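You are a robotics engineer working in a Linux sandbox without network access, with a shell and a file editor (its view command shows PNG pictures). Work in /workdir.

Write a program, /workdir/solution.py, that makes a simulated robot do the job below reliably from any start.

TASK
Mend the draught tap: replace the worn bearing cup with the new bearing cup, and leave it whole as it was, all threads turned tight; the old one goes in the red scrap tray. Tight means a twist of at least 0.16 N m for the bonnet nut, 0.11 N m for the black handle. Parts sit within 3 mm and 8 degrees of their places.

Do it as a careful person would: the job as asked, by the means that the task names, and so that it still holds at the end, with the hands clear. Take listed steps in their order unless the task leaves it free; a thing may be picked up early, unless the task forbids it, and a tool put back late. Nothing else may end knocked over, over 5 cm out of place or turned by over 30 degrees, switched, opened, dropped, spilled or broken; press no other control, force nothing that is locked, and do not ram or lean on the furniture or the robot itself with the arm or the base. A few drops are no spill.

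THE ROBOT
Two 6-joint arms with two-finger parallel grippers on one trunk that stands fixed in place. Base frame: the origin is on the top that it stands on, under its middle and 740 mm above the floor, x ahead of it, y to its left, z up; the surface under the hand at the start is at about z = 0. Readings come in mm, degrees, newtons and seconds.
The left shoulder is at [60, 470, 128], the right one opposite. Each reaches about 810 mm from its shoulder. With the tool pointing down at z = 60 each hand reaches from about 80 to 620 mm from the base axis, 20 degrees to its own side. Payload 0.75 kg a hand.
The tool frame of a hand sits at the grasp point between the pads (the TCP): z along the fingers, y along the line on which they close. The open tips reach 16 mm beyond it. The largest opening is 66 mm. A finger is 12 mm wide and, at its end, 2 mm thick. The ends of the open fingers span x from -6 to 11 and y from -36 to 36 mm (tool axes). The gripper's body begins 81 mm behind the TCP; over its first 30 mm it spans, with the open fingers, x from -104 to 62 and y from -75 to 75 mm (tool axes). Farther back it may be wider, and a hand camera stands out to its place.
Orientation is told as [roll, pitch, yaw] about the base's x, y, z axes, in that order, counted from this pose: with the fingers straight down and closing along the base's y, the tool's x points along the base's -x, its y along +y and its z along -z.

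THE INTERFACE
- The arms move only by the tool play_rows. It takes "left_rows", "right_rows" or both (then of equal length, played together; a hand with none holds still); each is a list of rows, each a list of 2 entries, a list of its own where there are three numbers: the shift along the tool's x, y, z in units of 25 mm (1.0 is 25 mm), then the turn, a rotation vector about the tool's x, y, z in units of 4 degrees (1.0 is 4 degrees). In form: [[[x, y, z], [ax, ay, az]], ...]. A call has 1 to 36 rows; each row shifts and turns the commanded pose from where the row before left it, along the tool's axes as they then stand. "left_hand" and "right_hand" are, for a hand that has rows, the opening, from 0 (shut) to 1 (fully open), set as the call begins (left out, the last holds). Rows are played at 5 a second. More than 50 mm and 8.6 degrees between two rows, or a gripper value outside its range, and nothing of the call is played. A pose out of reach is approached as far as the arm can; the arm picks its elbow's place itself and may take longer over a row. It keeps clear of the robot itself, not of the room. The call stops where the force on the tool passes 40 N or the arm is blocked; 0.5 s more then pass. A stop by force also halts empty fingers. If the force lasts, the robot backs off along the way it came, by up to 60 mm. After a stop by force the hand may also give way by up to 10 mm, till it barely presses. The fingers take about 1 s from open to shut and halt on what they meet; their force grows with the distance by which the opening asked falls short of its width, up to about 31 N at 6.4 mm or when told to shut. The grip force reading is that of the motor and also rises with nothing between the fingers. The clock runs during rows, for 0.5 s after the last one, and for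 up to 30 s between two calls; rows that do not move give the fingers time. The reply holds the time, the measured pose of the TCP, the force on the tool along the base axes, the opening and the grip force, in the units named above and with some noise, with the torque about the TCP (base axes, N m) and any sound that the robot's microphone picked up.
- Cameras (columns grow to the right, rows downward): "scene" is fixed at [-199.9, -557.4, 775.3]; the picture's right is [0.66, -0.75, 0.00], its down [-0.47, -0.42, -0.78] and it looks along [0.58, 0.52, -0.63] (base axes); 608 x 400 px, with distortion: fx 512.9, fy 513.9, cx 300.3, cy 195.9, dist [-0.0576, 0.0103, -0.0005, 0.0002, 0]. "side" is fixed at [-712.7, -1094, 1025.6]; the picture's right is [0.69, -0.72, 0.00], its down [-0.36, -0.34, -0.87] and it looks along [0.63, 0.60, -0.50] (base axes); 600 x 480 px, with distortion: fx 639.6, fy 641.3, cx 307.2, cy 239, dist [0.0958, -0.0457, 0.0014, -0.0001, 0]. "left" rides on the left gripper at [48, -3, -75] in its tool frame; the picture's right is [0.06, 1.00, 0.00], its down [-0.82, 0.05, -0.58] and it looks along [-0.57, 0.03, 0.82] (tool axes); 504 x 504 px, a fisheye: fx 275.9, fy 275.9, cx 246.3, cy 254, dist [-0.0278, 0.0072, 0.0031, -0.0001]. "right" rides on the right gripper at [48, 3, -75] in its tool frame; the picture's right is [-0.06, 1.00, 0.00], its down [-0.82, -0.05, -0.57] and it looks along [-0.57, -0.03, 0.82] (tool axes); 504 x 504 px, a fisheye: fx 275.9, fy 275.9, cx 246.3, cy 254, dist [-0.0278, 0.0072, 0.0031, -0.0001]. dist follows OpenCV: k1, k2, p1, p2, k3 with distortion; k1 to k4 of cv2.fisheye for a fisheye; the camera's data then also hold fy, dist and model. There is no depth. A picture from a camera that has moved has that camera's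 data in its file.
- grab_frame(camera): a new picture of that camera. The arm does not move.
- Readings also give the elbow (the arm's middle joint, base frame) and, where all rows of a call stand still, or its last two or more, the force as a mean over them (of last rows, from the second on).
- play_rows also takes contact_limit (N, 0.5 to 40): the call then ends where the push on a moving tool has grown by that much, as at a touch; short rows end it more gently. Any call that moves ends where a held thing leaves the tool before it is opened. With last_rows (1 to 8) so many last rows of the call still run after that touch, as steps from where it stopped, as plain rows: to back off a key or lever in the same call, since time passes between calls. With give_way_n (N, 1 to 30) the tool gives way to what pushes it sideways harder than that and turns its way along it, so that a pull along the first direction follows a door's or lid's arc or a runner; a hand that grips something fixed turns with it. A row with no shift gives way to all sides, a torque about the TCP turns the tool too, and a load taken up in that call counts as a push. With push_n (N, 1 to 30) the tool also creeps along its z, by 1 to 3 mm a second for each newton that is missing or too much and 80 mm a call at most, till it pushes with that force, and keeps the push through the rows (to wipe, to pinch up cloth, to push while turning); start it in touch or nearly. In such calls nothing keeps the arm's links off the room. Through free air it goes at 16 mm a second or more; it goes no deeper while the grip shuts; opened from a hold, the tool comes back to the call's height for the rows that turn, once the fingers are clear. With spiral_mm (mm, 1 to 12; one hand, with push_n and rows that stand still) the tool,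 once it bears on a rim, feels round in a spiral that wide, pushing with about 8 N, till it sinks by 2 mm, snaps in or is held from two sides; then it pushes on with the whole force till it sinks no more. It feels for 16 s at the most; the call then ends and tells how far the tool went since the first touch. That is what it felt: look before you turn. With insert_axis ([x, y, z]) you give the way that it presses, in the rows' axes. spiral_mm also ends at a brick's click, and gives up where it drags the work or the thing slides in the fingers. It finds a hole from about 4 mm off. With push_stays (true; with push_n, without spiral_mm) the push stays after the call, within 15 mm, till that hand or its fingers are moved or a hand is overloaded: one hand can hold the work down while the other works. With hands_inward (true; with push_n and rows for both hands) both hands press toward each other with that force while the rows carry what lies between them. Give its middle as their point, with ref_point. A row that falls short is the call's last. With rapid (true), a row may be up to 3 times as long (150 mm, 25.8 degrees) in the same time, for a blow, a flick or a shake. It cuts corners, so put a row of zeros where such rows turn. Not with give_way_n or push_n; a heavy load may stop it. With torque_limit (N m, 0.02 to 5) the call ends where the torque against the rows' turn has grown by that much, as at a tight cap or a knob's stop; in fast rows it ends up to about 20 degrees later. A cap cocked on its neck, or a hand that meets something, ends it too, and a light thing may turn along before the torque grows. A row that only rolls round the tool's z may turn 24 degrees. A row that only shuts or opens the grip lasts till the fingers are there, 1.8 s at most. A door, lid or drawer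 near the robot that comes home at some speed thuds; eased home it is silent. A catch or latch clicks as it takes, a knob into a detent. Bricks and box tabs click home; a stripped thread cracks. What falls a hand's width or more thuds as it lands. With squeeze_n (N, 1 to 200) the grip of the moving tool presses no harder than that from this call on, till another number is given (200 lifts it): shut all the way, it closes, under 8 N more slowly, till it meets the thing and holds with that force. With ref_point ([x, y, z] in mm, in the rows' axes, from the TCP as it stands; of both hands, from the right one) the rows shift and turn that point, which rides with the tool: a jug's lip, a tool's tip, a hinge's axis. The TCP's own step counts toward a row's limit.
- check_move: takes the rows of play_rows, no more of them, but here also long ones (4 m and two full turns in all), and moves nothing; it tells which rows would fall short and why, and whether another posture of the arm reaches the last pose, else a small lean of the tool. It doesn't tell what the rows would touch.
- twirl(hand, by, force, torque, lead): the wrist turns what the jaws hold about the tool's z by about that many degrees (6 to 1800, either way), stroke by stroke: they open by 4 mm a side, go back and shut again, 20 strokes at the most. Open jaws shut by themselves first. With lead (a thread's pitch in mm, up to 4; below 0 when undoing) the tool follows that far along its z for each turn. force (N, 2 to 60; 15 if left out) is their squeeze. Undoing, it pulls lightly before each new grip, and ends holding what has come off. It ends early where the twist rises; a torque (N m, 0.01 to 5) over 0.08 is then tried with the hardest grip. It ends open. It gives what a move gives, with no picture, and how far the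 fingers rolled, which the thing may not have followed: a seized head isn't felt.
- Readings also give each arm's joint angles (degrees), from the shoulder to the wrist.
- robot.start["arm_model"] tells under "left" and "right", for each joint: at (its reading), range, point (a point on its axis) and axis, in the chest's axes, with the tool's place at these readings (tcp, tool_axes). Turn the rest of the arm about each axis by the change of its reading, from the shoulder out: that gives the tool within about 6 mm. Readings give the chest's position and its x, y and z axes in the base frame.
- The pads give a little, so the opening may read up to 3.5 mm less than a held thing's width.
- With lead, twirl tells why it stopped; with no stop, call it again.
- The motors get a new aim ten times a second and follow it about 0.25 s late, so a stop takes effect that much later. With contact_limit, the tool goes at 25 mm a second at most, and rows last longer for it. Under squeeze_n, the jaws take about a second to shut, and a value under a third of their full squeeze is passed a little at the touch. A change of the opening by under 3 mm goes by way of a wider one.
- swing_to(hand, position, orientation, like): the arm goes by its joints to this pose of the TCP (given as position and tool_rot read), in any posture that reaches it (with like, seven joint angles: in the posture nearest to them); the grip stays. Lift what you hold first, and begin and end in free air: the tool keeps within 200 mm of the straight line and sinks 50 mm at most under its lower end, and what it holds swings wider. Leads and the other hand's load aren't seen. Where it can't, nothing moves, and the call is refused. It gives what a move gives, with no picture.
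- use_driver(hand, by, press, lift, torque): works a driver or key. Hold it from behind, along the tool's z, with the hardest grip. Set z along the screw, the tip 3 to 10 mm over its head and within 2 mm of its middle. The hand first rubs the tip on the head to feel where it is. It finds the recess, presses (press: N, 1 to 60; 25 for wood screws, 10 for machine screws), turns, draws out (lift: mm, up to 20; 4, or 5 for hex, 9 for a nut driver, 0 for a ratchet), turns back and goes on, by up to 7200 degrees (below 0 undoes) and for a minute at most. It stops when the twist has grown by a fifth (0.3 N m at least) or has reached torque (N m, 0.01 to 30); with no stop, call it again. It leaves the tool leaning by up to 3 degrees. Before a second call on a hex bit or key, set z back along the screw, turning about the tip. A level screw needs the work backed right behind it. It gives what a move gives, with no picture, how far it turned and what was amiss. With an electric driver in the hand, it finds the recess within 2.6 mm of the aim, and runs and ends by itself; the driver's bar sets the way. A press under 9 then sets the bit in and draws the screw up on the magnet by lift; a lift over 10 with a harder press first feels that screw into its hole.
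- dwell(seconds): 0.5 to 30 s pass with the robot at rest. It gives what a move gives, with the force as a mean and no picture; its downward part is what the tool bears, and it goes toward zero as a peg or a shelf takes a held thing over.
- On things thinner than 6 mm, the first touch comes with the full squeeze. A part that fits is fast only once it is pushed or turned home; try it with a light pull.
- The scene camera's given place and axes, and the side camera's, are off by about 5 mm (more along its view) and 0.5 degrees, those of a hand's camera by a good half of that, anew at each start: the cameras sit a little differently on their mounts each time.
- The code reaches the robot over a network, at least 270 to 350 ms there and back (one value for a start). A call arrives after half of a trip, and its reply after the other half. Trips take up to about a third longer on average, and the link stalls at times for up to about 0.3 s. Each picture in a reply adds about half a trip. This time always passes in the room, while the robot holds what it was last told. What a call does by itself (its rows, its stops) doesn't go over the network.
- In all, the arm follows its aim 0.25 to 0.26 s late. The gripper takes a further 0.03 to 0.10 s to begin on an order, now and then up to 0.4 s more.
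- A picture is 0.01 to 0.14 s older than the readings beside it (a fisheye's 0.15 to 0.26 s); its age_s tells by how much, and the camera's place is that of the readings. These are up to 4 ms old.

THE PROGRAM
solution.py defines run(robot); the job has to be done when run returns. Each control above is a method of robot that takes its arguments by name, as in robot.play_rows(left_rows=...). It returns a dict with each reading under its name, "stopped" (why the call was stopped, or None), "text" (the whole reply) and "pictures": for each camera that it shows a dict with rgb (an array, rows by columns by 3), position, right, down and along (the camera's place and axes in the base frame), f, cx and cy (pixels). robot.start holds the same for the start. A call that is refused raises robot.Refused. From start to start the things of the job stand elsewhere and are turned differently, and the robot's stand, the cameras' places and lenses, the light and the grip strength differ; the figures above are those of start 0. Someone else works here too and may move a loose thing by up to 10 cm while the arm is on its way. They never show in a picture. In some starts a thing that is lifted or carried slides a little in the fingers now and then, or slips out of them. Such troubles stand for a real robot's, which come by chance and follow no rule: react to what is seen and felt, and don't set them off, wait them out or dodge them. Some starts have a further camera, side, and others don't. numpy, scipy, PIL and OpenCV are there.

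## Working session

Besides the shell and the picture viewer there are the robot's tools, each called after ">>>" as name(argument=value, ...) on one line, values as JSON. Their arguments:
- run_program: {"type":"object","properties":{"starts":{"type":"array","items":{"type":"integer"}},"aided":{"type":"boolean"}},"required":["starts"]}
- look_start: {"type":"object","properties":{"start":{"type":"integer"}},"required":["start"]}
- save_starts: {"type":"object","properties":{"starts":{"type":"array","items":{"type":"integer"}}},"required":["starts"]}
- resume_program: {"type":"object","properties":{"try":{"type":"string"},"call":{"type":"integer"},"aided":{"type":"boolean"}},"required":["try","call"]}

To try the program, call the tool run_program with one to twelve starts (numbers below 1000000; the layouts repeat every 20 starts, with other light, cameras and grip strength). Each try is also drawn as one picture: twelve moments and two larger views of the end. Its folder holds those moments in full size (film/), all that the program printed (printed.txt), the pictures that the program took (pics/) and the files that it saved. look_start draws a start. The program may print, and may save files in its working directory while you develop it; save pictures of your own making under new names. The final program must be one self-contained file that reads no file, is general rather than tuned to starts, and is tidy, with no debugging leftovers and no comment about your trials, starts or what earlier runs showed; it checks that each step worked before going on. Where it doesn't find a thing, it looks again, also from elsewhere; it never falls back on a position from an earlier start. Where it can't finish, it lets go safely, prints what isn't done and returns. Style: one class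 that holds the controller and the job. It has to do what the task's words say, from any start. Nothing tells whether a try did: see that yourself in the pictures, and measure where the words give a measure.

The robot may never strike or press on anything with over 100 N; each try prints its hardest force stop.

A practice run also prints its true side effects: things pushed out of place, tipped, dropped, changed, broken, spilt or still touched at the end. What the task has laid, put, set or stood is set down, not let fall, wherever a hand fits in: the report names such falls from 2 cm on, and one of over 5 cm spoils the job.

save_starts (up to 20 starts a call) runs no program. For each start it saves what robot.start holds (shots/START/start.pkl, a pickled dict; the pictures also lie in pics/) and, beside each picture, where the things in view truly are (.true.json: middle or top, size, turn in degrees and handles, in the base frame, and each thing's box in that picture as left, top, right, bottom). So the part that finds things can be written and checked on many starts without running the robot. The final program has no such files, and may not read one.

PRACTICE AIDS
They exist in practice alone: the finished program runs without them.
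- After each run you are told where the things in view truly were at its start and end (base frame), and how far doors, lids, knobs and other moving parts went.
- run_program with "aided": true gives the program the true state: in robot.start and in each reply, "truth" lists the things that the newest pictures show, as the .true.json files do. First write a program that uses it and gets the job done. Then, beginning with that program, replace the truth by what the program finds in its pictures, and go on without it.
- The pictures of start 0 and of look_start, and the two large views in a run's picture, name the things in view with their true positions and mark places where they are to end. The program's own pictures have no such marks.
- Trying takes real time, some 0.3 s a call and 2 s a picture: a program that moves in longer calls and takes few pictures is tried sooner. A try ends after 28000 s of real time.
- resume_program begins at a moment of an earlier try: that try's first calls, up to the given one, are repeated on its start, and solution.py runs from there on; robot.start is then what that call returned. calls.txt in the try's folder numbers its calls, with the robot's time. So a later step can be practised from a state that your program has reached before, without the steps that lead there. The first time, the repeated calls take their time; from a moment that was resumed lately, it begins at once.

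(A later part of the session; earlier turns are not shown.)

```bash
cd /workdir && cat src/20_cam.py src/25_parts.py
```

```text
# ---------------------------------------------------------------- pictures

def make_view(picture):
    """A picture with its lens and pose; colours are divided by that of the green table."""
    rgb = picture["rgb"].astype(np.float32) + 2
    pixels = rgb[::4, ::4].reshape(-1, 3)
    pixels = pixels[(pixels[:, 1] > 35) & (pixels[:, 1] < 254)]
    greenness = pixels[:, 1] / (pixels[:, 0] + pixels[:, 2])
    table = np.median(pixels[greenness > np.percentile(greenness, 75)], 0)
    colour = rgb / table
    axes = square_up(np.transpose([picture["right"], picture["down"], picture["along"]]))
    return SimpleNamespace(
        colour=colour, white=257 / table, pose=frame(axes, picture["position"]),
        focal=np.array([picture["f"], picture.get("fy", picture["f"])]),
        centre=np.array([picture["cx"], picture["cy"]]),
        dist=np.array(picture.get("dist", np.zeros(5)), float), fisheye=picture.get("model") == "fisheye")


def is_table(colour):
    red, green, blue = np.moveaxis(colour, -1, 0)
    return (np.abs(red / green - 1) < 0.14) & (np.abs(blue / green - 1) < 0.1) & (green > 0.3)


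def lens_scale(view, angle):
    return 1 + sum(k * angle ** (2 * n + 2) for n, k in enumerate(view.dist[:4]))


def project(view, points, pose=None):
    pose = view.pose if pose is None else pose
    local = (np.asarray(points, float) - pose[:3, 3]) @ pose[:3, :3]
    if view.fisheye:
        radius = np.linalg.norm(local[..., :2], axis=-1, keepdims=True) + 1e-9
        angle = np.minimum(np.arctan2(radius, local[..., 2:]), 1.6)
        flat = local[..., :2] / radius * angle * lens_scale(view, angle)
    else:
        flat = np.clip(local[..., :2] / np.maximum(local[..., 2:], 1), -1.5, 1.5)
        square = (flat ** 2).sum(-1, keepdims=True)
        flat = flat * (1 + view.dist[0] * square + view.dist[1] * square ** 2)
    return flat * view.focal + view.centre


def rays(view, pixels):
    seen = (np.asarray(pixels, float) - view.centre) / view.focal
    size = np.linalg.norm(seen, axis=-1, keepdims=True) + 1e-9
    true = size
    for _ in range(6):
        true = size / (lens_scale(view, true) if view.fisheye
                       else 1 + view.dist[0] * true ** 2 + view.dist[1] * true ** 4)
    angle = true if view.fisheye else np.arctan(true)
    return np.concatenate([seen / size * np.sin(angle), np.cos(angle)], -1) @ view.pose[:3, :3].T


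def on_level(view, pixels, height):
    direction = rays(view, pixels)
    return view.pose[:3, 3] + direction * (height - view.pose[2, 3]) / np.minimum(direction[..., 2:], -1e-3)


def in_picture(view, pixels, margin=6):
    height, width = view.colour.shape[:2]
    inside = (pixels > margin).all(-1) & (pixels < [width - 1 - margin, height - 1 - margin]).all(-1)
    return inside & (np.linalg.norm(pixels - view.centre, axis=-1) < (285 - margin if view.fisheye else 1e4))


def sample(image, pixels):
    if image.ndim == 3:
        return np.stack([sample(image[..., k], pixels) for k in range(image.shape[2])], -1)
    return ndimage.map_coordinates(image, [pixels[..., 1], pixels[..., 0]], order=1, mode="nearest")


def outline_normals(view, points, tangents, inner, pose=None):
    """Pixels of outline points and the picture's normals there, pointing away from the inner points."""
    pixels = project(view, points, pose)
    along = unit(project(view, points + 0.1 * tangents, pose) - pixels)
    normals = np.stack([along[:, 1], -along[:, 0]], 1)
    return pixels, normals * np.sign(((pixels - project(view, inner, pose)) * normals).sum(1, keepdims=True))


def find_edges(image, pixels, normals, reach):
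    """Along each normal, the place within reach where the image rises most steeply, and that slope."""
    step, pad = 0.25, 6
    offsets = np.arange(-reach - pad * step, reach + pad * step + 1e-6, step)
    profiles = sample(image, pixels[:, None] + normals[:, None] * offsets[:, None])
    slopes = ndimage.gaussian_filter1d(profiles, 0.6 / step, axis=1, order=1, mode="nearest") / step
    if slopes.ndim == 3:
        slopes = np.linalg.norm(slopes, axis=-1)
    best, index = slopes[:, pad:-pad].argmax(1) + pad, np.arange(len(pixels))
    before, peak, after = (slopes[index, best + k] for k in (-1, 0, 1))
    found = offsets[best] + step * np.clip(0.5 * (before - after) / (before - 2 * peak + after - 1e-9), -1, 1)
    return pixels + normals * found[:, None], peak * ((peak >= before) & (peak >= after))


def bright_spot(image, pixel, radius):
    """The middle of the bright spot near a pixel, and how far it stands out."""
    grid = np.mgrid[-1:1:25j, -1:1:25j].reshape(2, -1).T
    grid = grid[np.linalg.norm(grid, axis=1) <= 1]
    rim = np.linalg.norm(grid, axis=1) > 0.8
    for _ in range(5):
        values = sample(image, pixel + radius * grid)
        ground = np.median(values[rim])
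        contrast = np.percentile(values, 95) - ground
        weights = np.clip((values - ground) / (contrast + 1e-6) - 0.15, 0, 0.4) + 1e-9
        pixel = pixel + radius * weights @ grid / weights.sum()
    return pixel, contrast if np.percentile(values[rim], 85) - ground < 0.5 * contrast else 0


# ---------------------------------------------------------------- the fingers and the stand as landmarks

def finger_outline(opening):
    """Points on the outline of both fingers as the hand's camera sees it, with tangents and inner points."""
    points, tangents = [], []
    for side in (-1, 1):
        face = side * opening / 2
        for start, direction, steps in (
                ([-0.93, face, TIP], [-0.167, 0, -1], np.linspace(3, 50, 12)),
                ([-0.93, face, TIP], [1, 0, 0], np.linspace(2, 7.8, 6)),
                ([8.81, face + side * 1.69, TIP], [0.263, side * 0.207, -1], np.linspace(3, 35, 12))):
            points += [np.add(start, np.multiply(direction, s)) for s in steps]
            tangents += [direction] * len(steps)
    points = np.array(points)
    inner = np.c_[np.full(len(points), 5.0), np.sign(points[:, 1]) * opening / 2, np.minimum(points[:, 2], 8)]
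    return points, np.array(tangents, float), inner


def fit_mount(arm, views):
    """Learn where the camera sits on the hand from the outline of the open fingers in some pictures."""
    lens = views[0]
    shade = np.log(np.max([view.colour[..., 1] for view in views], 0) + 0.25)
    points, tangents, inner = finger_outline(FULL_OPENING)
    pixels, normals = outline_normals(lens, points, tangents, inner, arm.camera)
    shifts = np.mgrid[-7:7.1:0.7, -6:6.1:0.75, -11:11.1:1.0].reshape(3, -1).T
    trials, smooth = project(lens, points - shifts[:, None], arm.camera), ndimage.gaussian_filter(shade, 1)
    contrast = np.clip(sample(smooth, trials + 2.5 * normals) - sample(smooth, trials - 2.5 * normals), -1, 0.7)
    mount, prior = np.r_[0, 0, 0, shifts[contrast.sum(1).argmax()]], arm.covariance[MOUNT, MOUNT]
    for reach in (4, 2, 1.5):
        pixels, normals = outline_normals(lens, points, tangents, inner, nudged(arm.camera, mount))
        found, slopes = find_edges(np.exp(shade / 2), pixels, normals, reach)
        good = slopes > 0.05

        def misses(change):
            return ((project(lens, points, nudged(arm.camera, change)) - found) * normals).sum(1)[good] / 0.4
        mount, posterior = robust_fit(misses, mount, PLAY_SPREAD / 10, arm.errors[MOUNT], np.linalg.inv(prior), reach)
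    if (np.abs(misses(mount)) < 1.5).sum() < 0.7 * len(points):
        return False
    learn(arm, np.eye(len(arm.errors))[MOUNT], prior, mount - arm.errors[MOUNT], posterior)
    return True


def stand_marks(view, pose, reach):
    """Screws and edges of the stand near their expected pixels: points, pixels, normals and weights."""
    green, marks = view.colour[..., 1], []
    for screw in SCREWS:
        pixel = project(view, screw, pose)
        if in_picture(view, pixel, 10):
            found, contrast = bright_spot(green, pixel, 6.5 * view.focal[0] / np.linalg.norm(screw - pose[:3, 3]))
            if contrast > 0.25 and np.linalg.norm(found - pixel) < reach + 1:
                marks += [(screw, found, normal, 1 / 0.3) for normal in np.eye(2)]
    points, outward = rectangle(*PLATE, 8)
    points[((pose[:3, 3] - points) * outward).sum(1) > 0, 2] = 0
    pixels, normals = outline_normals(view, points, np.cross(outward, UP), points - outward, pose)
    found, slopes = find_edges(green, pixels, normals, reach)
    inside = sample(view.colour, found - 3.5 * normals)
    good = (in_picture(view, pixels) & (slopes > 0.05) & is_table(sample(view.colour, found + 3 * normals))
            & ~is_table(inside) & (inside[:, 1] > 0.17))
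    marks += [(p, f, n, 1 / 0.6) for p, f, n in zip(points[good], found[good], normals[good])]
    return [np.array(column) for column in zip(*marks)] if marks else None


def fit_stand(view, prior, start=np.zeros(6), reaches=(6, 3, 2)):
    """The change of the view's pose that lays the stand over its picture, or None where too little shows."""
    change = start
    for reach in reaches:
        marks = stand_marks(view, nudged(view.pose, change), reach)
        if marks is None:
            return None
        points, found, normals, weights = marks

        def misses(trial):
            return ((project(view, points, nudged(view.pose, trial)) - found) * normals).sum(1) * weights
        change, posterior = robust_fit(misses, change, PLAY_SPREAD / 10, 0, np.linalg.inv(prior), reach / 2)
    agree = np.abs(misses(change)) < 1.5
    if agree.sum() < 16 or agree.mean() < 0.6:
        return None
    return SimpleNamespace(change=change, posterior=posterior, support=int(agree.sum()))


def locate(arm, view, start=None):
    """Set the view's pose on the bench from the arm's model and, where the stand shows, learn from it."""
    view.pose = true_camera(arm, view.joints, arm.errors)
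    slope = jacobian(lambda errors: difference(true_camera(arm, view.joints, errors), view.pose),
                     arm.errors, ERROR_SPREAD / 100)
    prior = slope @ arm.covariance @ slope.T + np.diag(PLAY_SPREAD ** 2)
    fit = fit_stand(view, prior, np.zeros(6) if start is None else difference(start, view.pose))
    if fit is not None:
        learn(arm, slope, prior, fit.change, fit.posterior)
        view.pose = nudged(view.pose, fit.change)
    view.tool = view.pose @ np.linalg.inv(nudged(arm.camera, arm.errors[MOUNT]))
    return fit


def tap_likeness(view, pose):
    """How well the handle and the back plate show where they would stand, and not at the other end."""
    angles = np.linspace(0, 2 * np.pi, 8, endpoint=False)
    handle = np.array([[7 * np.cos(a), 7 * np.sin(a), z] for a in angles for z in range(160, 211, 10)])
    back = np.array([[62, y, z] for y in range(-22, 23, 11) for z in range(60, 90, 7)], float)
    pixels = project(view, np.vstack([handle, back]), pose)
    colour = sample(view.colour, pixels)
    return np.mean(in_picture(view, pixels) * np.where(is_table(colour), -2, colour[:, 1] < 0.8))


def find_tap(view):
    """Search a picture, posed in the base frame, for the stand. Gives the base's and the camera's bench poses."""
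    grey = view.colour.min(2)
    spots = ndimage.gaussian_filter(grey, 1.2) - ndimage.gaussian_filter(grey, 3.5)
    rows, columns = np.nonzero((spots == ndimage.maximum_filter(spots, 7)) & (spots > 0.05))
    pixels = np.c_[columns, rows].astype(float)
    angles = np.linspace(0, 2 * np.pi, 12, endpoint=False)
    places = on_level(view, pixels, PLATE[4])
    around = sample(view.colour, project(view, places[:, None] + 7.5 * np.c_[np.cos(angles), np.sin(angles), 0 * angles]))
    plain = (~is_table(around) & (np.abs(around[..., 0] / around[..., 2] - 1) < 0.25)).mean(1) > 0.7
    keep = plain & (np.linalg.norm(places[:, :2] - [300, 0], axis=1) < 450) & (around[..., 1].std(1) < 0.15)
    order = np.argsort(-spots[rows, columns][keep])[:30]
    pixels, places = pixels[keep][order], places[keep][order]
    guesses = {}
    for (i, j), (a, b) in itertools.product(itertools.permutations(range(len(places)), 2), ((0, 1), (1, 2), (2, 3), (3, 0))):
        seen, true = places[j] - places[i], SCREWS[b] - SCREWS[a]
        if abs(np.linalg.norm(seen) / np.linalg.norm(true) - 1) > 0.13:
            continue
        turn = rotation(UP * (np.arctan2(true[1], true[0]) - np.arctan2(seen[1], seen[0])))
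        bench = frame(turn, (SCREWS[a] + SCREWS[b] - turn @ (places[i] + places[j])) / 2)
        distances = np.linalg.norm(apply(bench, places)[:, None] - SCREWS, axis=2)
        pairs = tuple((k, distances[:, k].argmin()) for k in range(4) if distances[:, k].min() < 14)
        if len(pairs) >= 3:
            guesses[pairs] = bench
    prior, best = np.diag(np.r_[np.radians([3, 3, 6]), 25, 25, 6] ** 2), None
    for pairs, bench in guesses.items():
        screws, spots_used = map(list, zip(*pairs))
        trial = SimpleNamespace(**{**vars(view), "pose": bench @ view.pose})
        change, _ = robust_fit(
            lambda c: (project(trial, SCREWS[screws], nudged(trial.pose, c)) - pixels[spots_used]).ravel(),
            np.zeros(6), PLAY_SPREAD / 10, 0, np.linalg.inv(prior), 10)
        fit = fit_stand(trial, prior, change, (4, 2))
        if fit is not None and fit.support >= 28:
            pose = nudged(trial.pose, fit.change)
            likeness = tap_likeness(view, pose)
            if likeness > 0.3 and (best is None or likeness + fit.support / 50 > best[0]):
                best = (likeness + fit.support / 50, bench, pose)
    return best and best[1:]


# ---------------------------------------------------------------- the parts and the tray

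def circle(radius, height, angles):
    return np.stack([radius * np.cos(angles), radius * np.sin(angles), height + 0 * angles], -1)


def has_tint(colour, tint):
    red, green, blue = np.moveaxis(colour, -1, 0)
    return np.all([(low < value) & (value < high)
                   for value, (low, high) in zip((red / green, blue / green, green), tint)], 0)


def tinted(view, part):
    """The pixels that have the part's colour, or its glare."""
    glare = (view.colour > 0.88 * view.white).sum(2) >= 2
    return has_tint(view.colour, part.tint) | (glare & (part in (NEW_CUP, NUT, COLLAR)))


def unhidden(view, points):
    """Which points the fingers do not hide."""
    eye, local = (apply(np.linalg.inv(view.tool), p) for p in (view.pose[:3, 3], points))
    clear = True
    for face in (11, -4):
        way = (face - eye[0]) / np.minimum(local[..., 0] - eye[0], -1e-6)
        hit = eye + way[..., None] * (local - eye)
        clear &= (way > 1) | (np.abs(hit[..., 1]) < view.opening / 2 - 1) | (hit[..., 2] > TIP + 1)
    return clear


def share(view, mask, points):
    """The share of the points, along their last axis, that are seen to fall on the mask."""
    pixels = project(view, points)
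    return (sample(mask.astype(np.float32), pixels) * in_picture(view, pixels, 2) * unhidden(view, points)).mean(-1)


def rim_points(part, pose, eye):
    """Points on the rims that show from the eye, and their tangents, in the part's own frame."""
    x, y, _ = apply(np.linalg.inv(pose), eye)
    points = []
    for radius, height, bearing, half in part.rims:
        flank = np.degrees(np.arccos(min(1, radius / np.hypot(x, y))))
        if bearing == 0 and half < 180:
            half = max(1, min(half, flank - 5))
        angles = bearing + np.linspace(-half, half, int(half * radius / 30)) if half else np.array([-flank, flank])
        points += list(circle(radius, height, np.arctan2(y, x) + np.radians(angles)))
    return np.array(points), np.cross(UP, points)


def fit_part(view, part, pose, spread, trials, shown=None):
    """Lay the part's rims over the picture's edges: first the best of some trial changes of its pose, then
    a fit within the spread. Gives the new pose and the share of the rims that lie on an edge."""
    points, tangents = rim_points(part, pose, view.pose[:3, 3])
    if shown is not None:
        visible = shown(apply(pose, points))
        points, tangents = points[visible], tangents[visible]

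    def outline(change):
        placed = nudged(pose, change)
        return outline_normals(view, apply(placed, points), tangents @ placed[:3, :3].T, apply(placed, points * UP))
    _, normals = outline(np.zeros(6))
    arms = points @ pose[:3, :3].T
    tried = project(view, pose[:3, 3] + arms + np.cross(trials[:, None, :3], arms) + trials[:, None, 3:])
    steps = np.linalg.norm(sample(view.colour, tried + 1.3 * normals) - sample(view.colour, tried - 1.3 * normals), axis=-1)
    change = trials[(np.sqrt(np.minimum(steps, 0.6)).mean(1) - 0.003 * ((trials / spread) ** 2).sum(1)).argmax()]
    for reach in (2.5, 1.5):
        pixels, normals = outline(change)
        found, slopes = find_edges(view.colour, pixels, normals, reach)
        good = (slopes > 0.03) & in_picture(view, pixels)

        def misses(trial):
            return ((project(view, apply(nudged(pose, trial), points)) - found) * normals).sum(1)[good] / 0.7
        change, _ = robust_fit(misses, change, PLAY_SPREAD / 10, 0, np.diag(spread ** -2.0), 1)
    return nudged(pose, change), (np.abs(misses(change)) < 1.3).sum() / len(points)


def fit_upright(view, part, foot, reach, rise=0.3):
    """Where an upright part's foot is, within reach and rise of a guess, and the fit's support."""
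    steps = np.linspace(-reach, reach, 2 * int(reach / 0.6) + 1)
    shifts = np.array(list(itertools.product(steps, steps, np.arange(-int(rise), rise))))
    spread = np.r_[0.002, 0.002, 0.002, reach, reach, rise]
    pose, support = fit_part(view, part, frame(origin=foot), spread, np.pad(shifts, ((0, 0), (3, 0))))
    return pose[:3, 3], support


def fit_held(view, part, expected):
    """A held part's pose in the tool's frame, near the expected one, and the fit's support."""
    own = SimpleNamespace(**{**vars(view), "pose": np.linalg.inv(view.tool) @ view.pose})
    tilt, ahead, along = np.mgrid[-0.18:0.18:7j, -5:5:21j, -6:6:13j].reshape(3, -1)
    trials = np.c_[0 * tilt, tilt, 0 * tilt, ahead + tilt * expected[2, 3], 0 * tilt, along]
    spread = np.r_[0.01, 0.03, 0.003, 2 + 0.02 * expected[2, 3], 0.4, 1.5]
    return fit_part(own, part, expected, spread, trials, lambda points: np.abs(points[:, 1]) < 0.82 * part.radius)


def face_ring(part):
    return circle(part.bore + 0.55 * (0.85 * part.radius - part.bore), part.height, np.linspace(0, 2 * np.pi, 14, False))


def spot_part(view, part, near, reach):
    """Places within reach of a point where the part seems to stand on the table: (score up to 1, foot), best first."""
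    mask, ground = tinted(view, part), is_table(view.colour)
    rows, columns = np.nonzero(ndimage.binary_closing(mask, iterations=2 + int(part.bore * 2.5)))
    tops = on_level(view, np.c_[columns, rows], part.height)
    seen = (level_distance(tops, near) < reach) & (level_distance(tops, view.pose[:3, 3]) < 2 * view.pose[2, 3])
    feet = np.pad(np.unique(np.round(tops[seen, :2] / 2), axis=0) * 2, ((0, 0), (0, 1)))
    feet = feet[share(view, mask, feet[:, None] + face_ring(part)) > 0.45]
    sight = feet - view.pose[:3, 3]
    angles = np.arctan2(sight[:, 1:2], sight[:, :1]) + np.linspace(-1.6, 1.6, 9)
    radius = part.radius + 1.5 + np.linalg.norm(sight, axis=1, keepdims=True) / 130
    scores = (share(view, mask, feet[:, None] + face_ring(part)) ** 2
              * (0.15 + 0.85 * share(view, ground, feet[:, None] + circle(radius, part.height, angles)))
              * (0.15 + 0.85 * share(view, ground, feet[:, None] + circle(radius, 0, angles + np.pi))))
    spots = []
    while len(spots) < 4 and scores.max(initial=0) > 0.15:
        apart = level_distance(feet, feet[scores.argmax()])
        spots.append((scores.max(), feet[(apart < 8) & (scores > 0.93 * scores.max())].mean(0)))
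        scores = scores * (apart > 2 * part.radius)
    return spots


def confirm_part(view, part, guesses):
    """The foot of the part where a close picture shows it standing on the table near one of some guesses, or None."""
    mask, best = tinted(view, part), (0.42, None)
    for guess in guesses:
        foot, support = fit_upright(view, part, guess * [1, 1, 0], 6)
        if support > best[0] and share(view, mask, foot + face_ring(part)) > 0.4:
            best = (support, foot)
    return best[1]


def on_chart(field, points):
    """The values of a field over the chart under some points."""
    return sample(field, (np.atleast_2d(points)[..., 1::-1] - CHART[0, 0, 1::-1]) / CELL).reshape(np.shape(points)[:-1])


def tray_cells(view):
    """The cells of the chart that the red tray covers in this picture, and how deep inside it each one lies."""
    red = ndimage.binary_closing(has_tint(view.colour, RED), iterations=3)
    cells = share(view, red, CHART[:, :, None] + np.outer([2, 14, 26], UP)) > 0.9
    return CELL * ndimage.distance_transform_edt(ndimage.binary_fill_holes(cells))
```

```bash
cd /workdir && cat src/30_arm.py
```

```text
class TapMender:
    """The controller of both arms, and the job."""

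    def __init__(self, robot):
        self.robot = robot
        self.arms = [make_arm(robot.start, hand) for hand in HANDS]
        self.note(robot.start)
        for arm in self.arms:
            arm.aim = arm.read
            mounted = make_view(robot.start["pictures"][arm.name]).pose @ np.linalg.inv(arm.camera)
            arm.camera_offset = mounted[:3, 3] - arm.read[:3, 3]
        self.work = None
        self.stack = {WORN_CUP, WASHER, NUT, COLLAR, HANDLE}
        self.places = {}
        self.tray = None
        self.lever = np.zeros(3)
        self.overviews = []
        self.table_votes, self.paper_votes = np.zeros((2,) + CHART.shape[:2])
        self.from_things = self.from_paper = np.full(CHART.shape[:2], 500.0)

    # ------------------------------------------------------------ readings and rows

    def note(self, reply):
        for arm in self.arms:
            if arm.name + "_position" in reply:
                turn = Rotation.from_euler("xyz", reply[arm.name + "_tool_rot"], degrees=True).as_matrix()
                arm.read = frame(turn @ FINGERS_DOWN, reply[arm.name + "_position"])
                coarse = np.radians(np.array(reply[arm.name + "_joint angles"])[JOINTS])
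                fine = inverse(arm, arm.read, coarse)
                arm.joints = coarse if fine is None else fine
                arm.opening = reply[arm.name + "_opening"]
                arm.twist = reply[arm.name + "_torque"][2]

    def call(self, control, **arguments):
        reply = getattr(self.robot, control)(**arguments)
        self.note(reply)
        return reply

    def tool(self, arm):
        """Where the tool truly is on the bench."""
        return true_tool(arm, arm.joints, arm.errors)

    def foot(self, arm):
        """Where the held part's foot is on the bench."""
        return (self.tool(arm) @ arm.hold)[:3, 3]

    def play(self, arm, aims, opening=None, **options):
        """Play one row for each aim. A stop, or the loss of the held part, is a mishap."""
        if opening is not None:
            options[arm.name + "_hand"] = float(np.clip(opening / FULL_OPENING, 0, 1))
        arm.parked = False
        for first in range(0, len(aims), 36):
            rows = []
            for aim in aims[first:first + 36]:
                step, arm.aim = np.linalg.inv(arm.aim) @ aim, aim
                rows.append([(step[:3, 3] / 25).tolist(), (np.degrees(rotvec(step[:3, :3])) / 4).tolist()])
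            stopped = self.call("play_rows", **{arm.name + "_rows": rows}, **options)["stopped"]
            if stopped or "push_n" in options:
                arm.aim = arm.read
            if arm.part and arm.opening < 2 * arm.part.radius - 7:
                part, arm.part = arm.part, None
                raise Mishap(f"the {part.name} left the fingers")
            if stopped and "push_n" not in options:
                raise Mishap(f"the {arm.name} arm was stopped: {stopped}")

    def shift(self, arm, shift, pace=10, **options):
        self.play(arm, line(arm.aim, shifted(arm.aim, shift), pace), **options)

    def roll(self, arm, degrees, pitch=0.0, pace=23.9, rest=0):
        """Roll about the tool's axis, anticlockwise from above, rising by a pitch for each turn."""
        count = int(np.ceil(abs(degrees) / pace + 1e-6))
        aims = [arm.aim @ frame(rotation(-UP * np.radians(angle)), -UP * pitch * angle / 360)
                for angle in np.linspace(0, degrees, count + 1)[1:]]
        self.play(arm, aims + aims[-1:] * rest)

    def rolled(self, arm):
        """How far the wrist is rolled, anticlockwise from above, in degrees."""
        return arm.side * np.degrees(arm.joints[5])

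    # ------------------------------------------------------------ moves on the bench

    def aim_for(self, arm, pose):
        joints = joints_for(arm, pose, arm.joints)
        if joints is None:
            raise Mishap(f"a pose is out of the {arm.name} arm's reach")
        return forward(arm, joints)[0]

    def tool_for(self, arm, point, yaw):
        """The tool pose that brings the TCP, or the held part's foot, upright to a point."""
        if arm.part is None:
            return within_reach(arm, upright(point, yaw))
        return within_reach(arm, frame(rotation(UP * np.radians(yaw)), point) @ np.linalg.inv(arm.hold), point)

    def move(self, arm, pose, offset=None, pace=20, **options):
        """Go to a bench pose in a straight line, with the aim set off by what the arm is known to miss."""
        aim = nudged(self.aim_for(arm, pose), arm.droop if offset is None else offset)
        self.play(arm, line(arm.aim, aim, pace), **options)

    def rise(self, arm, height, pace=12):
        """Go straight up until the TCP is at this height."""
        pose = self.tool(arm)
        pivot = self.foot(arm) if arm.part else pose[:3, 3]
        lift = UP * max(0, height - pose[2, 3])
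        self.move(arm, within_reach(arm, shifted(pose, lift), pivot + lift), arm.droop - arm.drag, pace)

    def settle_at(self, arm, pose, within=0.7, tries=4):
        """Come to rest at a bench pose, correcting the aim by what the readings still miss."""
        goal = self.aim_for(arm, pose)
        for _ in range(tries):
            aim = nudged(goal, arm.droop)
            self.play(arm, line(arm.aim, aim, 20) + shrinking_spiral(arm, aim))
            miss = difference(goal, arm.read)
            arm.droop = arm.droop + miss * [0.7, 0.7, 0.7, 1, 1, 1]
            if np.linalg.norm(miss[3:] * [1, 1, 0.5]) < within:
                break

    def lower_to(self, arm, pose, top=20, within=1.5):
        """Come down on a bench pose in steps, each of which corrects what the one before missed.
        Gives the offset with which the aim should go on downward."""
        def above(height):
            pivot = (pose @ arm.hold if arm.part else pose)[:3, 3] + UP * height
            return within_reach(arm, shifted(pose, UP * height), pivot)
        self.settle_at(arm, above(top), within)
        offset = arm.droop + arm.drag
        for height in (10, 4, 0):
            self.move(arm, above(height), offset, 5)
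            offset = offset + difference(self.aim_for(arm, above(height)), arm.read) * [0.3, 0.3, 0.3, 0.8, 0.8, 0.6]
            if height == 4:
                arm.drag = offset - arm.droop
        return offset

    def feel_down(self, arm, most):
        """Go on down in small steps until the tool no longer follows, then ease off. Tells whether it met something."""
        heights = [arm.read[2, 3]]
        while len(heights) < 3 or heights[-3] - heights[-1] > 1.6:
            if heights[0] - heights[-1] > most:
                return False
            self.shift(arm, -2.5 * UP)
            heights.append(arm.read[2, 3])
        self.shift(arm, 4 * UP)
        return True

    def room(self, points, without=None):
        """How far each point is from the things on the table, apart from one part."""
        things, paper, height = on_chart(self.from_things, points), on_chart(self.from_paper, points), points[..., 2]
        posts = [(np.zeros(3), 17, 125), (np.zeros(3), 13, 212 if HANDLE in self.stack else LEVER_TOP),
                 (base_pose(self.arms[0], self.arms[0].errors)[:3, 3], 60, 1000)]
        posts += [([x, 0, 0], 24, 92) for x in (-25, 25, 50)]
        posts += [(foot, part.radius, part.height) for part, foot in self.places.items() if part is not without]
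        distances = [np.hypot(things, shortfall(32, height)), np.hypot(paper + 0.25 * height, shortfall(270, height))]
        for foot, radius, top in posts:
            aside, over = level_distance(points, foot) - radius, height - top
            distances.append(np.where((aside > 0) & (over > 0), np.hypot(aside, over), np.maximum(aside, over)))
        return np.min(distances, 0)

    def hand_points(self, arm):
        points = gripper_points(arm.opening)
        if arm.part is None:
            return points
        return np.vstack([points, apply(arm.hold, circle(arm.part.radius, 0, np.arange(6)))])

    def travel(self, arm, pose, **options):
        """Go to a pose in the open along the clearest of some routes."""
        goal = posture(arm, pose)
        if goal is None:
            raise Mishap(f"a pose is out of the {arm.name} arm's reach")
        ends, points, best = (self.tool(arm), pose), self.hand_points(arm), None
        for height, back in itertools.product((0, 130, 200, 260), (0, 110)) if arm.oriented else [(0, 0)]:
            corners = [posture(arm, within_reach(arm, shifted(end, UP * shortfall(end[2, 3], height)
                                                              + back * unit((shoulder(arm) - end[:3, 3]) * [1, 1, 0]))))
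                       for end in ends if back or end[2, 3] < height]
            if any(corner is None for corner in corners):
                continue
            route = [arm.joints]
            for corner in corners + [goal]:
                route += joint_line(arm, route[-1], corner, 30 if arm.part else 40) + [corner]
            swept = np.array([apply(true_tool(arm, joints, arm.errors), points) for joints in route])
            gaps = np.minimum(self.room(swept), swept[..., 2] + 10).min(1)
            cost = (shortfall(gaps, 45) ** 2 + 3 * shortfall(gaps, 20) ** 2 + 15).sum()
            if best is None or cost < best[0]:
                best = (cost, route)
        aims = [nudged(forward(arm, joints)[0], arm.droop) for joints in best[1][1:]]
        self.play(arm, line(arm.aim, aims[0], 45) + aims[1:], **options)

    def before_chest(self, arm, x, y, z, yaw):
        """A bench pose given in the base frame, with y and yaw counted toward the arm's own side."""
        return within_reach(arm, base_pose(arm, arm.errors) @ upright([x, arm.side * y, z], arm.side * yaw))

    def park(self, arm):
        if not arm.parked:
            self.travel(arm, self.before_chest(arm, 280, 440, 300, 0))
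            arm.parked = True

    def use(self, arm):
        """Clear the bench of the other arm, and let this one learn its errors if it has not yet."""
        self.park(self.other(arm))
        if arm.oriented and not arm.studied:
            self.study(arm)
        return arm

    def other(self, arm):
        return next(other for other in self.arms if other is not arm)

    # ------------------------------------------------------------ looking

    def picture(self, arm):
        """A picture from the hand's camera, once the arm has come to rest."""
        view = make_view(self.call("grab_frame", camera=arm.name)["pictures"][arm.name])
        fine = inverse(arm, shifted(view.pose @ np.linalg.inv(arm.camera), -arm.camera_offset), arm.joints)
        view.joints, view.opening = arm.joints if fine is None else fine, arm.opening
        return view

    def look(self, arm):
        view = self.picture(arm)
        view.fit = locate(arm, view)
        return view

    def chart(self, view):
        """Add what a picture shows of the free table, the leaflet and the tray to the chart."""
        pixels = project(view, CHART)
        colour = sample(view.colour, pixels)
        seen = in_picture(view, pixels) & (level_distance(CHART, view.pose[:3, 3]) < 1.9 * view.pose[2, 3])
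        self.table_votes += seen & is_table(colour)
        self.paper_votes += seen & has_tint(colour, WHITE)
        self.spot_tray(view)
        paper = ndimage.binary_opening(ndimage.binary_closing(self.paper_votes > self.table_votes, iterations=2), iterations=4)
        things = ndimage.binary_opening(self.table_votes == 0)
        self.from_things, self.from_paper = (CELL * ndimage.distance_transform_edt(~cells) if cells.any()
                                             else np.full(cells.shape, 500.0) for cells in (things, paper))
        self.overviews.append(view)

    def spot_tray(self, view):
        """Take the tray's place from a picture that shows enough of it."""
        depth = tray_cells(view)
        if depth.max() < 28:
            return False
        self.tray = CHART[depth > depth.max() - 6].mean(0)
        self.table_votes[depth > 4] = 0
        return True

    def orient(self, arm):
        """Look round from above until the camera's mount is known and the tap is found."""
        self.use(arm)
        views, mounted = [], False
        for place in LOOKOUTS:
            self.travel(arm, self.before_chest(arm, *place))
            views.append(self.picture(arm))
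            mounted = mounted or (len(views) >= 3 and fit_mount(arm, views))
            for view in views if mounted else []:
                view.pose = true_camera(arm, view.joints, arm.errors)
                found = find_tap(view)
                if found:
                    arm.bench, arm.oriented = found[0], True
                    locate(arm, view, found[1])
                    for other in views:
                        if other is not view:
                            locate(arm, other)
                        self.chart(other)
                    return
        raise Unfinished(f"the {arm.name} hand's camera did not find the tap")

    def study(self, arm):
        """Look at the tap's plate from several sides and heights to learn the arm's errors."""
        home = shoulder(arm)
        beyond = shortfall(530, level_distance(home, 0))
        seen = 0
        for bearing, distance, height in ((0, 150, 230), (0, 165, 100), (45, 155, 150), (20, 150, 220),
                                          (-40, 160, 135), (-35, 150, 230)):
            angle = np.arctan2(home[1], home[0]) + arm.side * np.radians(bearing)
            self.travel(arm, self.tool_for(arm, circle(distance + beyond / 2, height, angle), np.degrees(angle) + 180))
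            view = self.look(arm)
            seen += view.fit is not None
            self.chart(view)
        if seen < 3:
            raise Unfinished(f"the {arm.name} hand's camera cannot make out the tap's plate")
        arm.studied = True
```

```bash
cd /workdir && cat src/40_job.py
```

```text
    # ------------------------------------------------------------ gripping

    def grip(self, arm, part, foot, view=None):
        """Shut the fingers on a part whose foot stands here, as a picture just taken shows it or else by the arm's
        model, and check that they hold it."""
        error = np.zeros(6) if view is None else difference(view.tool, self.tool(arm))
        self.play(arm, [arm.aim], opening=0)
        if not -6 < arm.opening - 2 * part.radius < 2:
            raise Mishap(f"the fingers did not close on the {part.name}")
        tool = nudged(self.tool(arm), error)
        axis, middle = unit(UP @ tool[:3, :3] * [1, 0, 1]), foot + UP * min(part.grip, 0.6 * part.height)
        origin = apply(np.linalg.inv(tool), middle) * [1, 0, 1] - axis * (middle - foot)[2]
        arm.part, arm.hold = part, frame(np.transpose([np.cross([0, 1, 0], axis), [0, 1, 0], axis]), origin)

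    def let_go(self, arm, gap=26):
        opening, arm.part = arm.opening + gap, None
        self.play(arm, [arm.aim], opening=opening)

    def check_hold(self, arm):
        """See how the part lies in the fingers."""
        view = self.look(arm)
        hold, support = fit_held(view, arm.part, arm.hold)
        if support > 0.45:
            arm.hold = hold

    def grip_pose(self, arm, part, foot, yaw):
        """The tool pose around a standing part; a thin ring is taken by the middle of the fingertips."""
        pose = upright(foot + UP * part.grip, yaw) @ frame(origin=[0 if part.thread else -2, 0, 0])
        return within_reach(arm, pose, foot + UP * part.height / 2)

    def best_grip(self, arm, part, foot):
        """The score and the yaw of the clearest and most upright way to stand the hand around a part."""
        points, choices = gripper_points(2 * part.radius + 28), [(-np.inf, 0)]
        for yaw in range(-180, 180, 15):
            pose = self.grip_pose(arm, part, foot, yaw)
            joints = posture(arm, pose)
            if joints is not None:
                gap = self.room(apply(pose, points), part)
                low = apply(pose, points)[:, 2] < 40
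                choices.append((min(gap[~low].min(), 30) + 0.5 * min(gap[low].min(), 12) - 0.6 * lean_of(pose)
                                - 150 * abs(pose[2, 1]) - 2 * abs(joints[5]), yaw))
        return max(choices)

    def best_arm(self, part, foot):
        return max(self.arms, key=lambda arm: self.best_grip(arm, part, foot)[0] + 10 * (arm is self.work))

    # ------------------------------------------------------------ on the table

    def free_spot(self, *arms):
        """A free place on the table near the tap that these arms reach well."""
        base = base_pose(arms[0], arms[0].errors)[:3, 3]
        cost = (np.abs(level_distance(CHART, 0) - 150) + 6 * shortfall(self.room(CHART), 60)
                + 2 * shortfall(self.from_paper, 160) + 4 * shortfall(level_distance(CHART, base), 200))
        for arm in arms:
            span = level_distance(CHART, shoulder(arm))
            cost += 0.3 * span + 4 * (shortfall(545, span) + shortfall(span, 270))
        return CHART[np.unravel_index(cost.argmin(), cost.shape)]

    def spots(self, view, part, near, reach):
        """What spot_part gives, less what lies on the tap, the leaflet or another part."""
        others = [(foot, other.radius + 4) for other, foot in self.places.items() if other is not part]
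        return [(score, foot) for score, foot in spot_part(view, part, near, reach)
                if on_chart(self.from_paper, foot) > 10
                and all(level_distance(foot, other) > gap for other, gap in others + [(np.zeros(3), 45)])]

    def find_part(self, view, part, near):
        return confirm_part(view, part, [near] + [foot for _, foot in self.spots(view, part, near, 140)])

    def sightings(self, part, views):
        """Places where these pictures may show the part, likeliest first."""
        spots, places = [spot for view in views for spot in self.spots(view, part, np.zeros(3), 600)], []
        while spots and len(places) < 3:
            weights = [own + sum(score for score, other in spots if level_distance(foot, other) < 25) for own, foot in spots]
            places.append(spots[int(np.argmax(weights))][1])
            spots = [spot for spot in spots if level_distance(spot[1], places[-1]) >= 25]
        return places

    def whereabouts(self, part):
        """Places to look for a part: where it was last, then whatever pictures from elsewhere suggest."""
        if part in self.places:
            yield self.places[part]
        else:
            yield from self.sightings(part, self.overviews)
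        for arm in (self.work, self.other(self.work)):
            self.use(arm)
            views = []
            for place in LOOKOUTS:
                self.travel(arm, self.before_chest(arm, *place), opening=FULL_OPENING)
                views.append(self.look(arm))
                self.chart(views[-1])
            yield from self.sightings(part, views)

    def close_in(self, part, foot, taker):
        """Follow a part with the camera and grip it. Gives the arm, or None where the part is not there."""
        arm = None
        for _ in range(5):
            if arm is None:
                arm = self.use(taker or self.best_arm(part, foot))
                yaw = self.best_grip(arm, part, foot)[1]
                self.travel(arm, self.grip_pose(arm, part, foot + UP * 75, yaw), opening=2 * part.radius + 28)
                seen = self.find_part(self.look(arm), part, foot)
                if seen is None:
                    return None
                moved, foot = level_distance(seen, foot), seen
                self.places[part] = foot
                if moved > 20:
                    arm = None
                    continue
            self.lower_to(arm, self.grip_pose(arm, part, foot, yaw))
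            view = self.look(arm)
            seen = self.find_part(view, part, foot)
            if seen is not None:
                self.places[part] = foot = seen
                ahead, aside, _ = apply(np.linalg.inv(view.tool), self.grip_pose(arm, part, foot, yaw)[:3, 3])
                if abs(ahead) < 1.8 and abs(aside) < 3.5:
                    self.grip(arm, part, foot, view)
                    return arm
            if seen is None or np.hypot(ahead, aside) > 8:
                self.rise(arm, part.grip + 75)
                arm = None
        raise Mishap(f"the hand did not get round the {part.name}")

    def pick_up(self, part, taker=None):
        for foot in self.whereabouts(part):
            arm = self.close_in(part, foot, taker)
            if arm:
                self.rise(arm, part.grip + 45)
                self.check_hold(arm)
                del self.places[part]
                return arm
        raise Unfinished(f"the {part.name} was not found")

    def hover(self, arm, spot):
        """Carry the held part to above a place; gives the yaw to set it down with."""
        yaw = self.best_grip(arm, arm.part, spot)[1]
        self.travel(arm, self.tool_for(arm, spot + UP * 60, yaw))
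        return yaw

    def set_down(self, arm, spot, yaw):
        """Lower the held part until it stands, let go and draw back; gives a picture of it."""
        part = arm.part
        self.lower_to(arm, self.tool_for(arm, spot + UP * 7, yaw), within=4)
        if not self.feel_down(arm, 20) or self.foot(arm)[2] > spot[2] + 7:
            raise Mishap(f"the {part.name} found no rest")
        self.places[part] = self.foot(arm) * [1, 1, 0]
        self.let_go(arm)
        self.rise(arm, part.grip + 70)
        return self.look(arm)

    def put_aside(self, arm, *takers):
        """Stand the held part on a free place of the table."""
        part, spot = arm.part, self.free_spot(arm, *takers)
        yaw = self.hover(arm, spot)
        self.check_hold(arm)
        seen = self.find_part(self.set_down(arm, spot, yaw), part, self.places[part])
        if seen is None:
            raise Mishap(f"the {part.name} does not stand where it was put")
        self.places[part] = seen

    # ------------------------------------------------------------ at the tap

    def at_tap(self, arm, aside, back, height):
        """The pose, looking across the tap, with the TCP or the held part's foot off the lever's axis by so much."""
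        return self.tool_for(arm, np.array([-aside, arm.side * back, height], float), -90 * arm.side)

    def reach_round(self, arm, part):
        """Stand the open fingers around a part on the tap; the handle is entered from the side."""
        pose = self.grip_pose(arm, part, UP * part.seat, -90 * arm.side)
        if part is HANDLE:
            self.travel(arm, self.at_tap(arm, 0, 85, pose[2, 3]), opening=FULL_OPENING)
            self.move(arm, pose)
            self.look(arm)
            self.settle_at(arm, pose)
        else:
            self.travel(arm, self.at_tap(arm, 0, 0, LEVER_TOP + 35), opening=2 * part.radius + 28)
            self.look(arm)
            self.lower_to(arm, pose)

    def leave_tap(self, arm):
        """Draw the open hand back from the tap."""
        if HANDLE in self.stack:
            self.roll(arm, self.side_roll(arm))
            self.move(arm, self.at_tap(arm, 0, 85, self.tool(arm)[2, 3]))
        else:
            self.rise(arm, LEVER_TOP + 25)

    def side_roll(self, arm):
        """The roll that makes the hand look across the tap."""
        return arm.side * np.degrees(posture(arm, self.at_tap(arm, 0, 0, LEVER_TOP))[5]) - self.rolled(arm)

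    def regrip(self, arm, roll, recentre=False):
        """Open, roll the wrist to this angle, and shut again on the same part."""
        part, hold = arm.part, arm.hold
        self.let_go(arm, 22)
        self.roll(arm, roll - self.rolled(arm))
        if recentre:
            self.look(arm)
            x, y, _ = -self.tool(arm)[:3, 0]
            self.settle_at(arm, upright(UP * (part.seat + part.grip + 3), np.degrees(np.arctan2(y, x))), 1.0, 2)
        self.grip(arm, part, UP * part.seat)
        arm.hold = hold

    def unscrew(self, arm):
        """Undo the held part stroke by stroke until a light pull lifts it."""
        part, turned = arm.part, 0
        while turned < part.thread.run + 2400:
            self.regrip(arm, -ROLL_END)
            self.roll(arm, 2 * ROLL_END, PITCH)
            turned += 2 * ROLL_END
            if turned > part.thread.run + 200:
                before = arm.read[2, 3]
                self.shift(arm, 12 * UP, 4)
                if arm.read[2, 3] - before > 4:
                    return
                self.shift(arm, -12 * UP, 4)
        raise Unfinished(f"the {part.name} does not come off")

    def take_off(self, part):
        """Take the topmost part off the tap."""
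        arm = self.use(self.work)
        self.reach_round(arm, part)
        self.grip(arm, part, UP * part.seat)
        if part.thread:
            self.unscrew(arm)
        self.rise(arm, LEVER_TOP + 18 + arm.hold[2, 3], 8)
        self.stack.remove(part)
        return arm

    def find_lever(self, arm):
        """See where the tip of the loose lever leans to."""
        for back, height in ((25, 160), (40, 150), (15, 165)):
            self.travel(arm, self.at_tap(arm, 0, back, LEVER_TOP + 25), opening=FULL_OPENING)
            self.move(arm, self.at_tap(arm, 0, back, height))
            foot, support = fit_upright(self.look(arm), LEVER, np.zeros(3), 4.5)
            self.rise(arm, LEVER_TOP + 25)
            if support > 0.4:
                self.lever = foot * [1, 1, 0]
                return
        self.lever = np.zeros(3)

    def thread_on(self, arm):
        """Slide the held part over the lever and down until it rests."""
        part = arm.part
        mouth = part.thread.mouth if part.thread else 0
        entry = LEVER_TOP - mouth
        self.travel(arm, self.at_tap(arm, 70, 0, LEVER_TOP + 22))
        self.check_hold(arm)

        def over_lever(height, leaning=True):
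            return self.tool_for(arm, leaning * self.lever + UP * height, -90 * arm.side)
        self.move(arm, over_lever(LEVER_TOP + 22))
        offset = self.lower_to(arm, over_lever(entry + 2), mouth + 18, 0.7)
        self.move(arm, over_lever(entry - 8), offset, 2.5)
        if self.foot(arm)[2] > entry - 3:
            self.play(arm, [arm.aim] * 2, push_n=6, spiral_mm=5)
            if self.foot(arm)[2] > entry - 3:
                raise Mishap(f"the {part.name} does not go over the lever")
        rest = part.seat + (part.thread.run + 170) * PITCH / 360 if part.thread else part.seat
        if rest + 5 < self.foot(arm)[2]:
            self.move(arm, over_lever(rest + 5, False), offset, 5)
        if not self.feel_down(arm, 16) or self.foot(arm)[2] > rest + 4:
            raise Mishap(f"the {part.name} does not go down to its seat")

    def start_thread(self, arm):
        """Turn the held part back about its own axis to seat its thread, then one stroke forward."""
        for degrees, pitch in ((ROLL_END - self.rolled(arm), 0), (-2 * ROLL_END, PITCH)):
            axis, pivot = (arm.aim @ arm.hold)[:3, 2:].T
            aims = []
            for angle in np.linspace(0, degrees, int(abs(degrees) / 8) + 2)[1:]:
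                turn = rotation(axis * np.radians(angle))
                aims.append(frame(turn, pivot - turn @ pivot + axis * pitch * angle / 360) @ arm.aim)
            self.play(arm, aims)

    def tighten(self, arm, run):
        """Screw the held part down, briskly for so many degrees and then by feel, until its twist is reached."""
        part, turned, idle, twists = arm.part, 0, [], []
        self.regrip(arm, ROLL_END, True)
        while turned < part.thread.run + 1200:
            left = self.rolled(arm) + ROLL_END
            if left < 12:
                self.regrip(arm, ROLL_END)
                twists = []
                continue
            step = 4 if twists and twists[-1] > 0.06 else np.clip(run - turned, 12, min(left, 165))
            self.roll(arm, -step, PITCH, 16, 3)
            turned += step
            twists.append(arm.twist - np.median(idle or [0.08]))
            if twists[-1] < 0.06:
                idle.append(arm.twist)
            if np.mean(twists[-2:]) > part.thread.twist or (len(twists) > 14 and min(twists[-14:]) > 0.06):
                if max(twists) < part.thread.twist - 0.06:
                    raise Mishap(f"the fingers slip on the {part.name} before it is tight")
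                self.roll(arm, 12)
                return
        raise Mishap(f"the {part.name} does not get tight")

    def straighten_handle(self, arm):
        """Pinch the handle from two sides until it stands over its place."""
        for _ in range(3):
            foot, support = fit_upright(self.look(arm), HANDLE, UP * HANDLE.seat, 6, 3)
            if support > 0.4 and level_distance(foot, 0) < 1.8:
                return
            self.reach_round(arm, HANDLE)
            for turn in (90, -90):
                self.grip(arm, HANDLE, UP * HANDLE.seat)
                self.let_go(arm, 40)
                self.roll(arm, arm.side * turn)
            self.leave_tap(arm)

    # ------------------------------------------------------------ the steps

    def strip(self, part):
        """Take a part off the tap and stand it on the table."""
        if part in self.stack:
            self.put_aside(self.take_off(part))

    def find_tray(self):
        for arm in (self.work, self.other(self.work)):
            for place in LOOKOUTS:
                if self.tray is not None:
                    return
                self.use(arm)
                self.travel(arm, self.before_chest(arm, *place))
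                self.chart(self.look(arm))
        if self.tray is None:
            raise Unfinished("the scrap tray was not found")

    def scrap(self, part):
        """Put the worn part into the tray, by way of the table where only the other arm reaches the tray."""
        self.find_tray()
        arm = self.take_off(part) if part in self.stack else self.pick_up(part)
        for _ in range(4):
            taker = self.best_arm(part, self.tray)
            if taker is not arm and level_distance(self.tray, shoulder(arm)) > 655:
                self.put_aside(arm, taker)
                arm = self.pick_up(part, taker)
            tray, yaw = self.tray, self.hover(self.use(arm), self.tray + UP * 4)
            if self.spot_tray(self.look(arm)) and level_distance(tray, self.tray) < 20:
                view = self.set_down(arm, (tray + self.tray) / 2 + UP * 4, yaw)
                self.spot_tray(view)
                if level_distance(self.places.pop(part), self.tray) > 35:
                    raise Mishap(f"the {part.name} is not in the tray")
                return
            if tray is self.tray:
                self.tray = None
                self.find_tray()
        raise Mishap("the tray did not stay put")

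    def refit(self, part):
        """Put a part back on the tap."""
        arm, run = self.work, 0
        if part in self.stack:
            self.reach_round(self.use(arm), part)
            self.grip(arm, part, UP * part.seat)
        else:
            self.find_lever(self.use(arm))
            taker = self.pick_up(part)
            if taker is not arm or lean_of(arm.hold) > 6:
                self.put_aside(taker, arm)
                self.pick_up(part, arm)
            self.thread_on(arm)
            self.stack.add(part)
            if part.thread:
                self.start_thread(arm)
                run = part.thread.run - 2 * ROLL_END
        if part.thread:
            self.tighten(arm, run)
        self.let_go(arm, 40 if part.thread else 26)
        self.leave_tap(arm)

    def recover(self, part):
        """Bring the hands into the open, and find out whether the part is on the tap or on the table."""
        for arm in self.arms:
            if arm.parked:
                continue
            at_tap = level_distance(self.tool(arm)[:3, 3], 0) < 25
            if arm.part and arm.part not in self.stack:
                self.rise(arm, (LEVER_TOP + 18 if at_tap else 50) + arm.hold[2, 3])
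                self.put_aside(arm)
            else:
                self.let_go(arm, 30)
                self.leave_tap(arm) if at_tap else self.rise(arm, 110)
        if part not in self.places:
            self.stack.add(part)
            self.reach_round(self.use(self.work), part)
            self.play(self.work, [self.work.aim], opening=0)
            found = self.work.opening > 2 * part.radius - 6
            self.let_go(self.work, 40)
            self.leave_tap(self.work)
            if not found:
                self.stack.remove(part)
                self.overviews = []

    def attempt(self, step, part):
        """Do a step, and after a mishap recover and do it again."""
        trouble = None
        for _ in range(5):
            try:
                if trouble:
                    self.recover(part)
                return step(part)
            except Mishap as mishap:
                trouble = str(mishap)
                print(f"Trying again: {trouble}.")
        raise Unfinished(trouble)

    def mend(self):
        for arm in self.arms:
            self.orient(arm)
        self.work = self.use(min(self.arms, key=lambda arm: level_distance(shoulder(arm), 0)))
        for part in (HANDLE, COLLAR, NUT, WASHER):
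            self.attempt(self.strip, part)
        self.attempt(self.scrap, WORN_CUP)
        for part in (NEW_CUP, WASHER, NUT, COLLAR, HANDLE):
            self.attempt(self.refit, part)
        self.straighten_handle(self.work)
        self.park(self.work)


def run(robot):
    TapMender(robot).mend()
```

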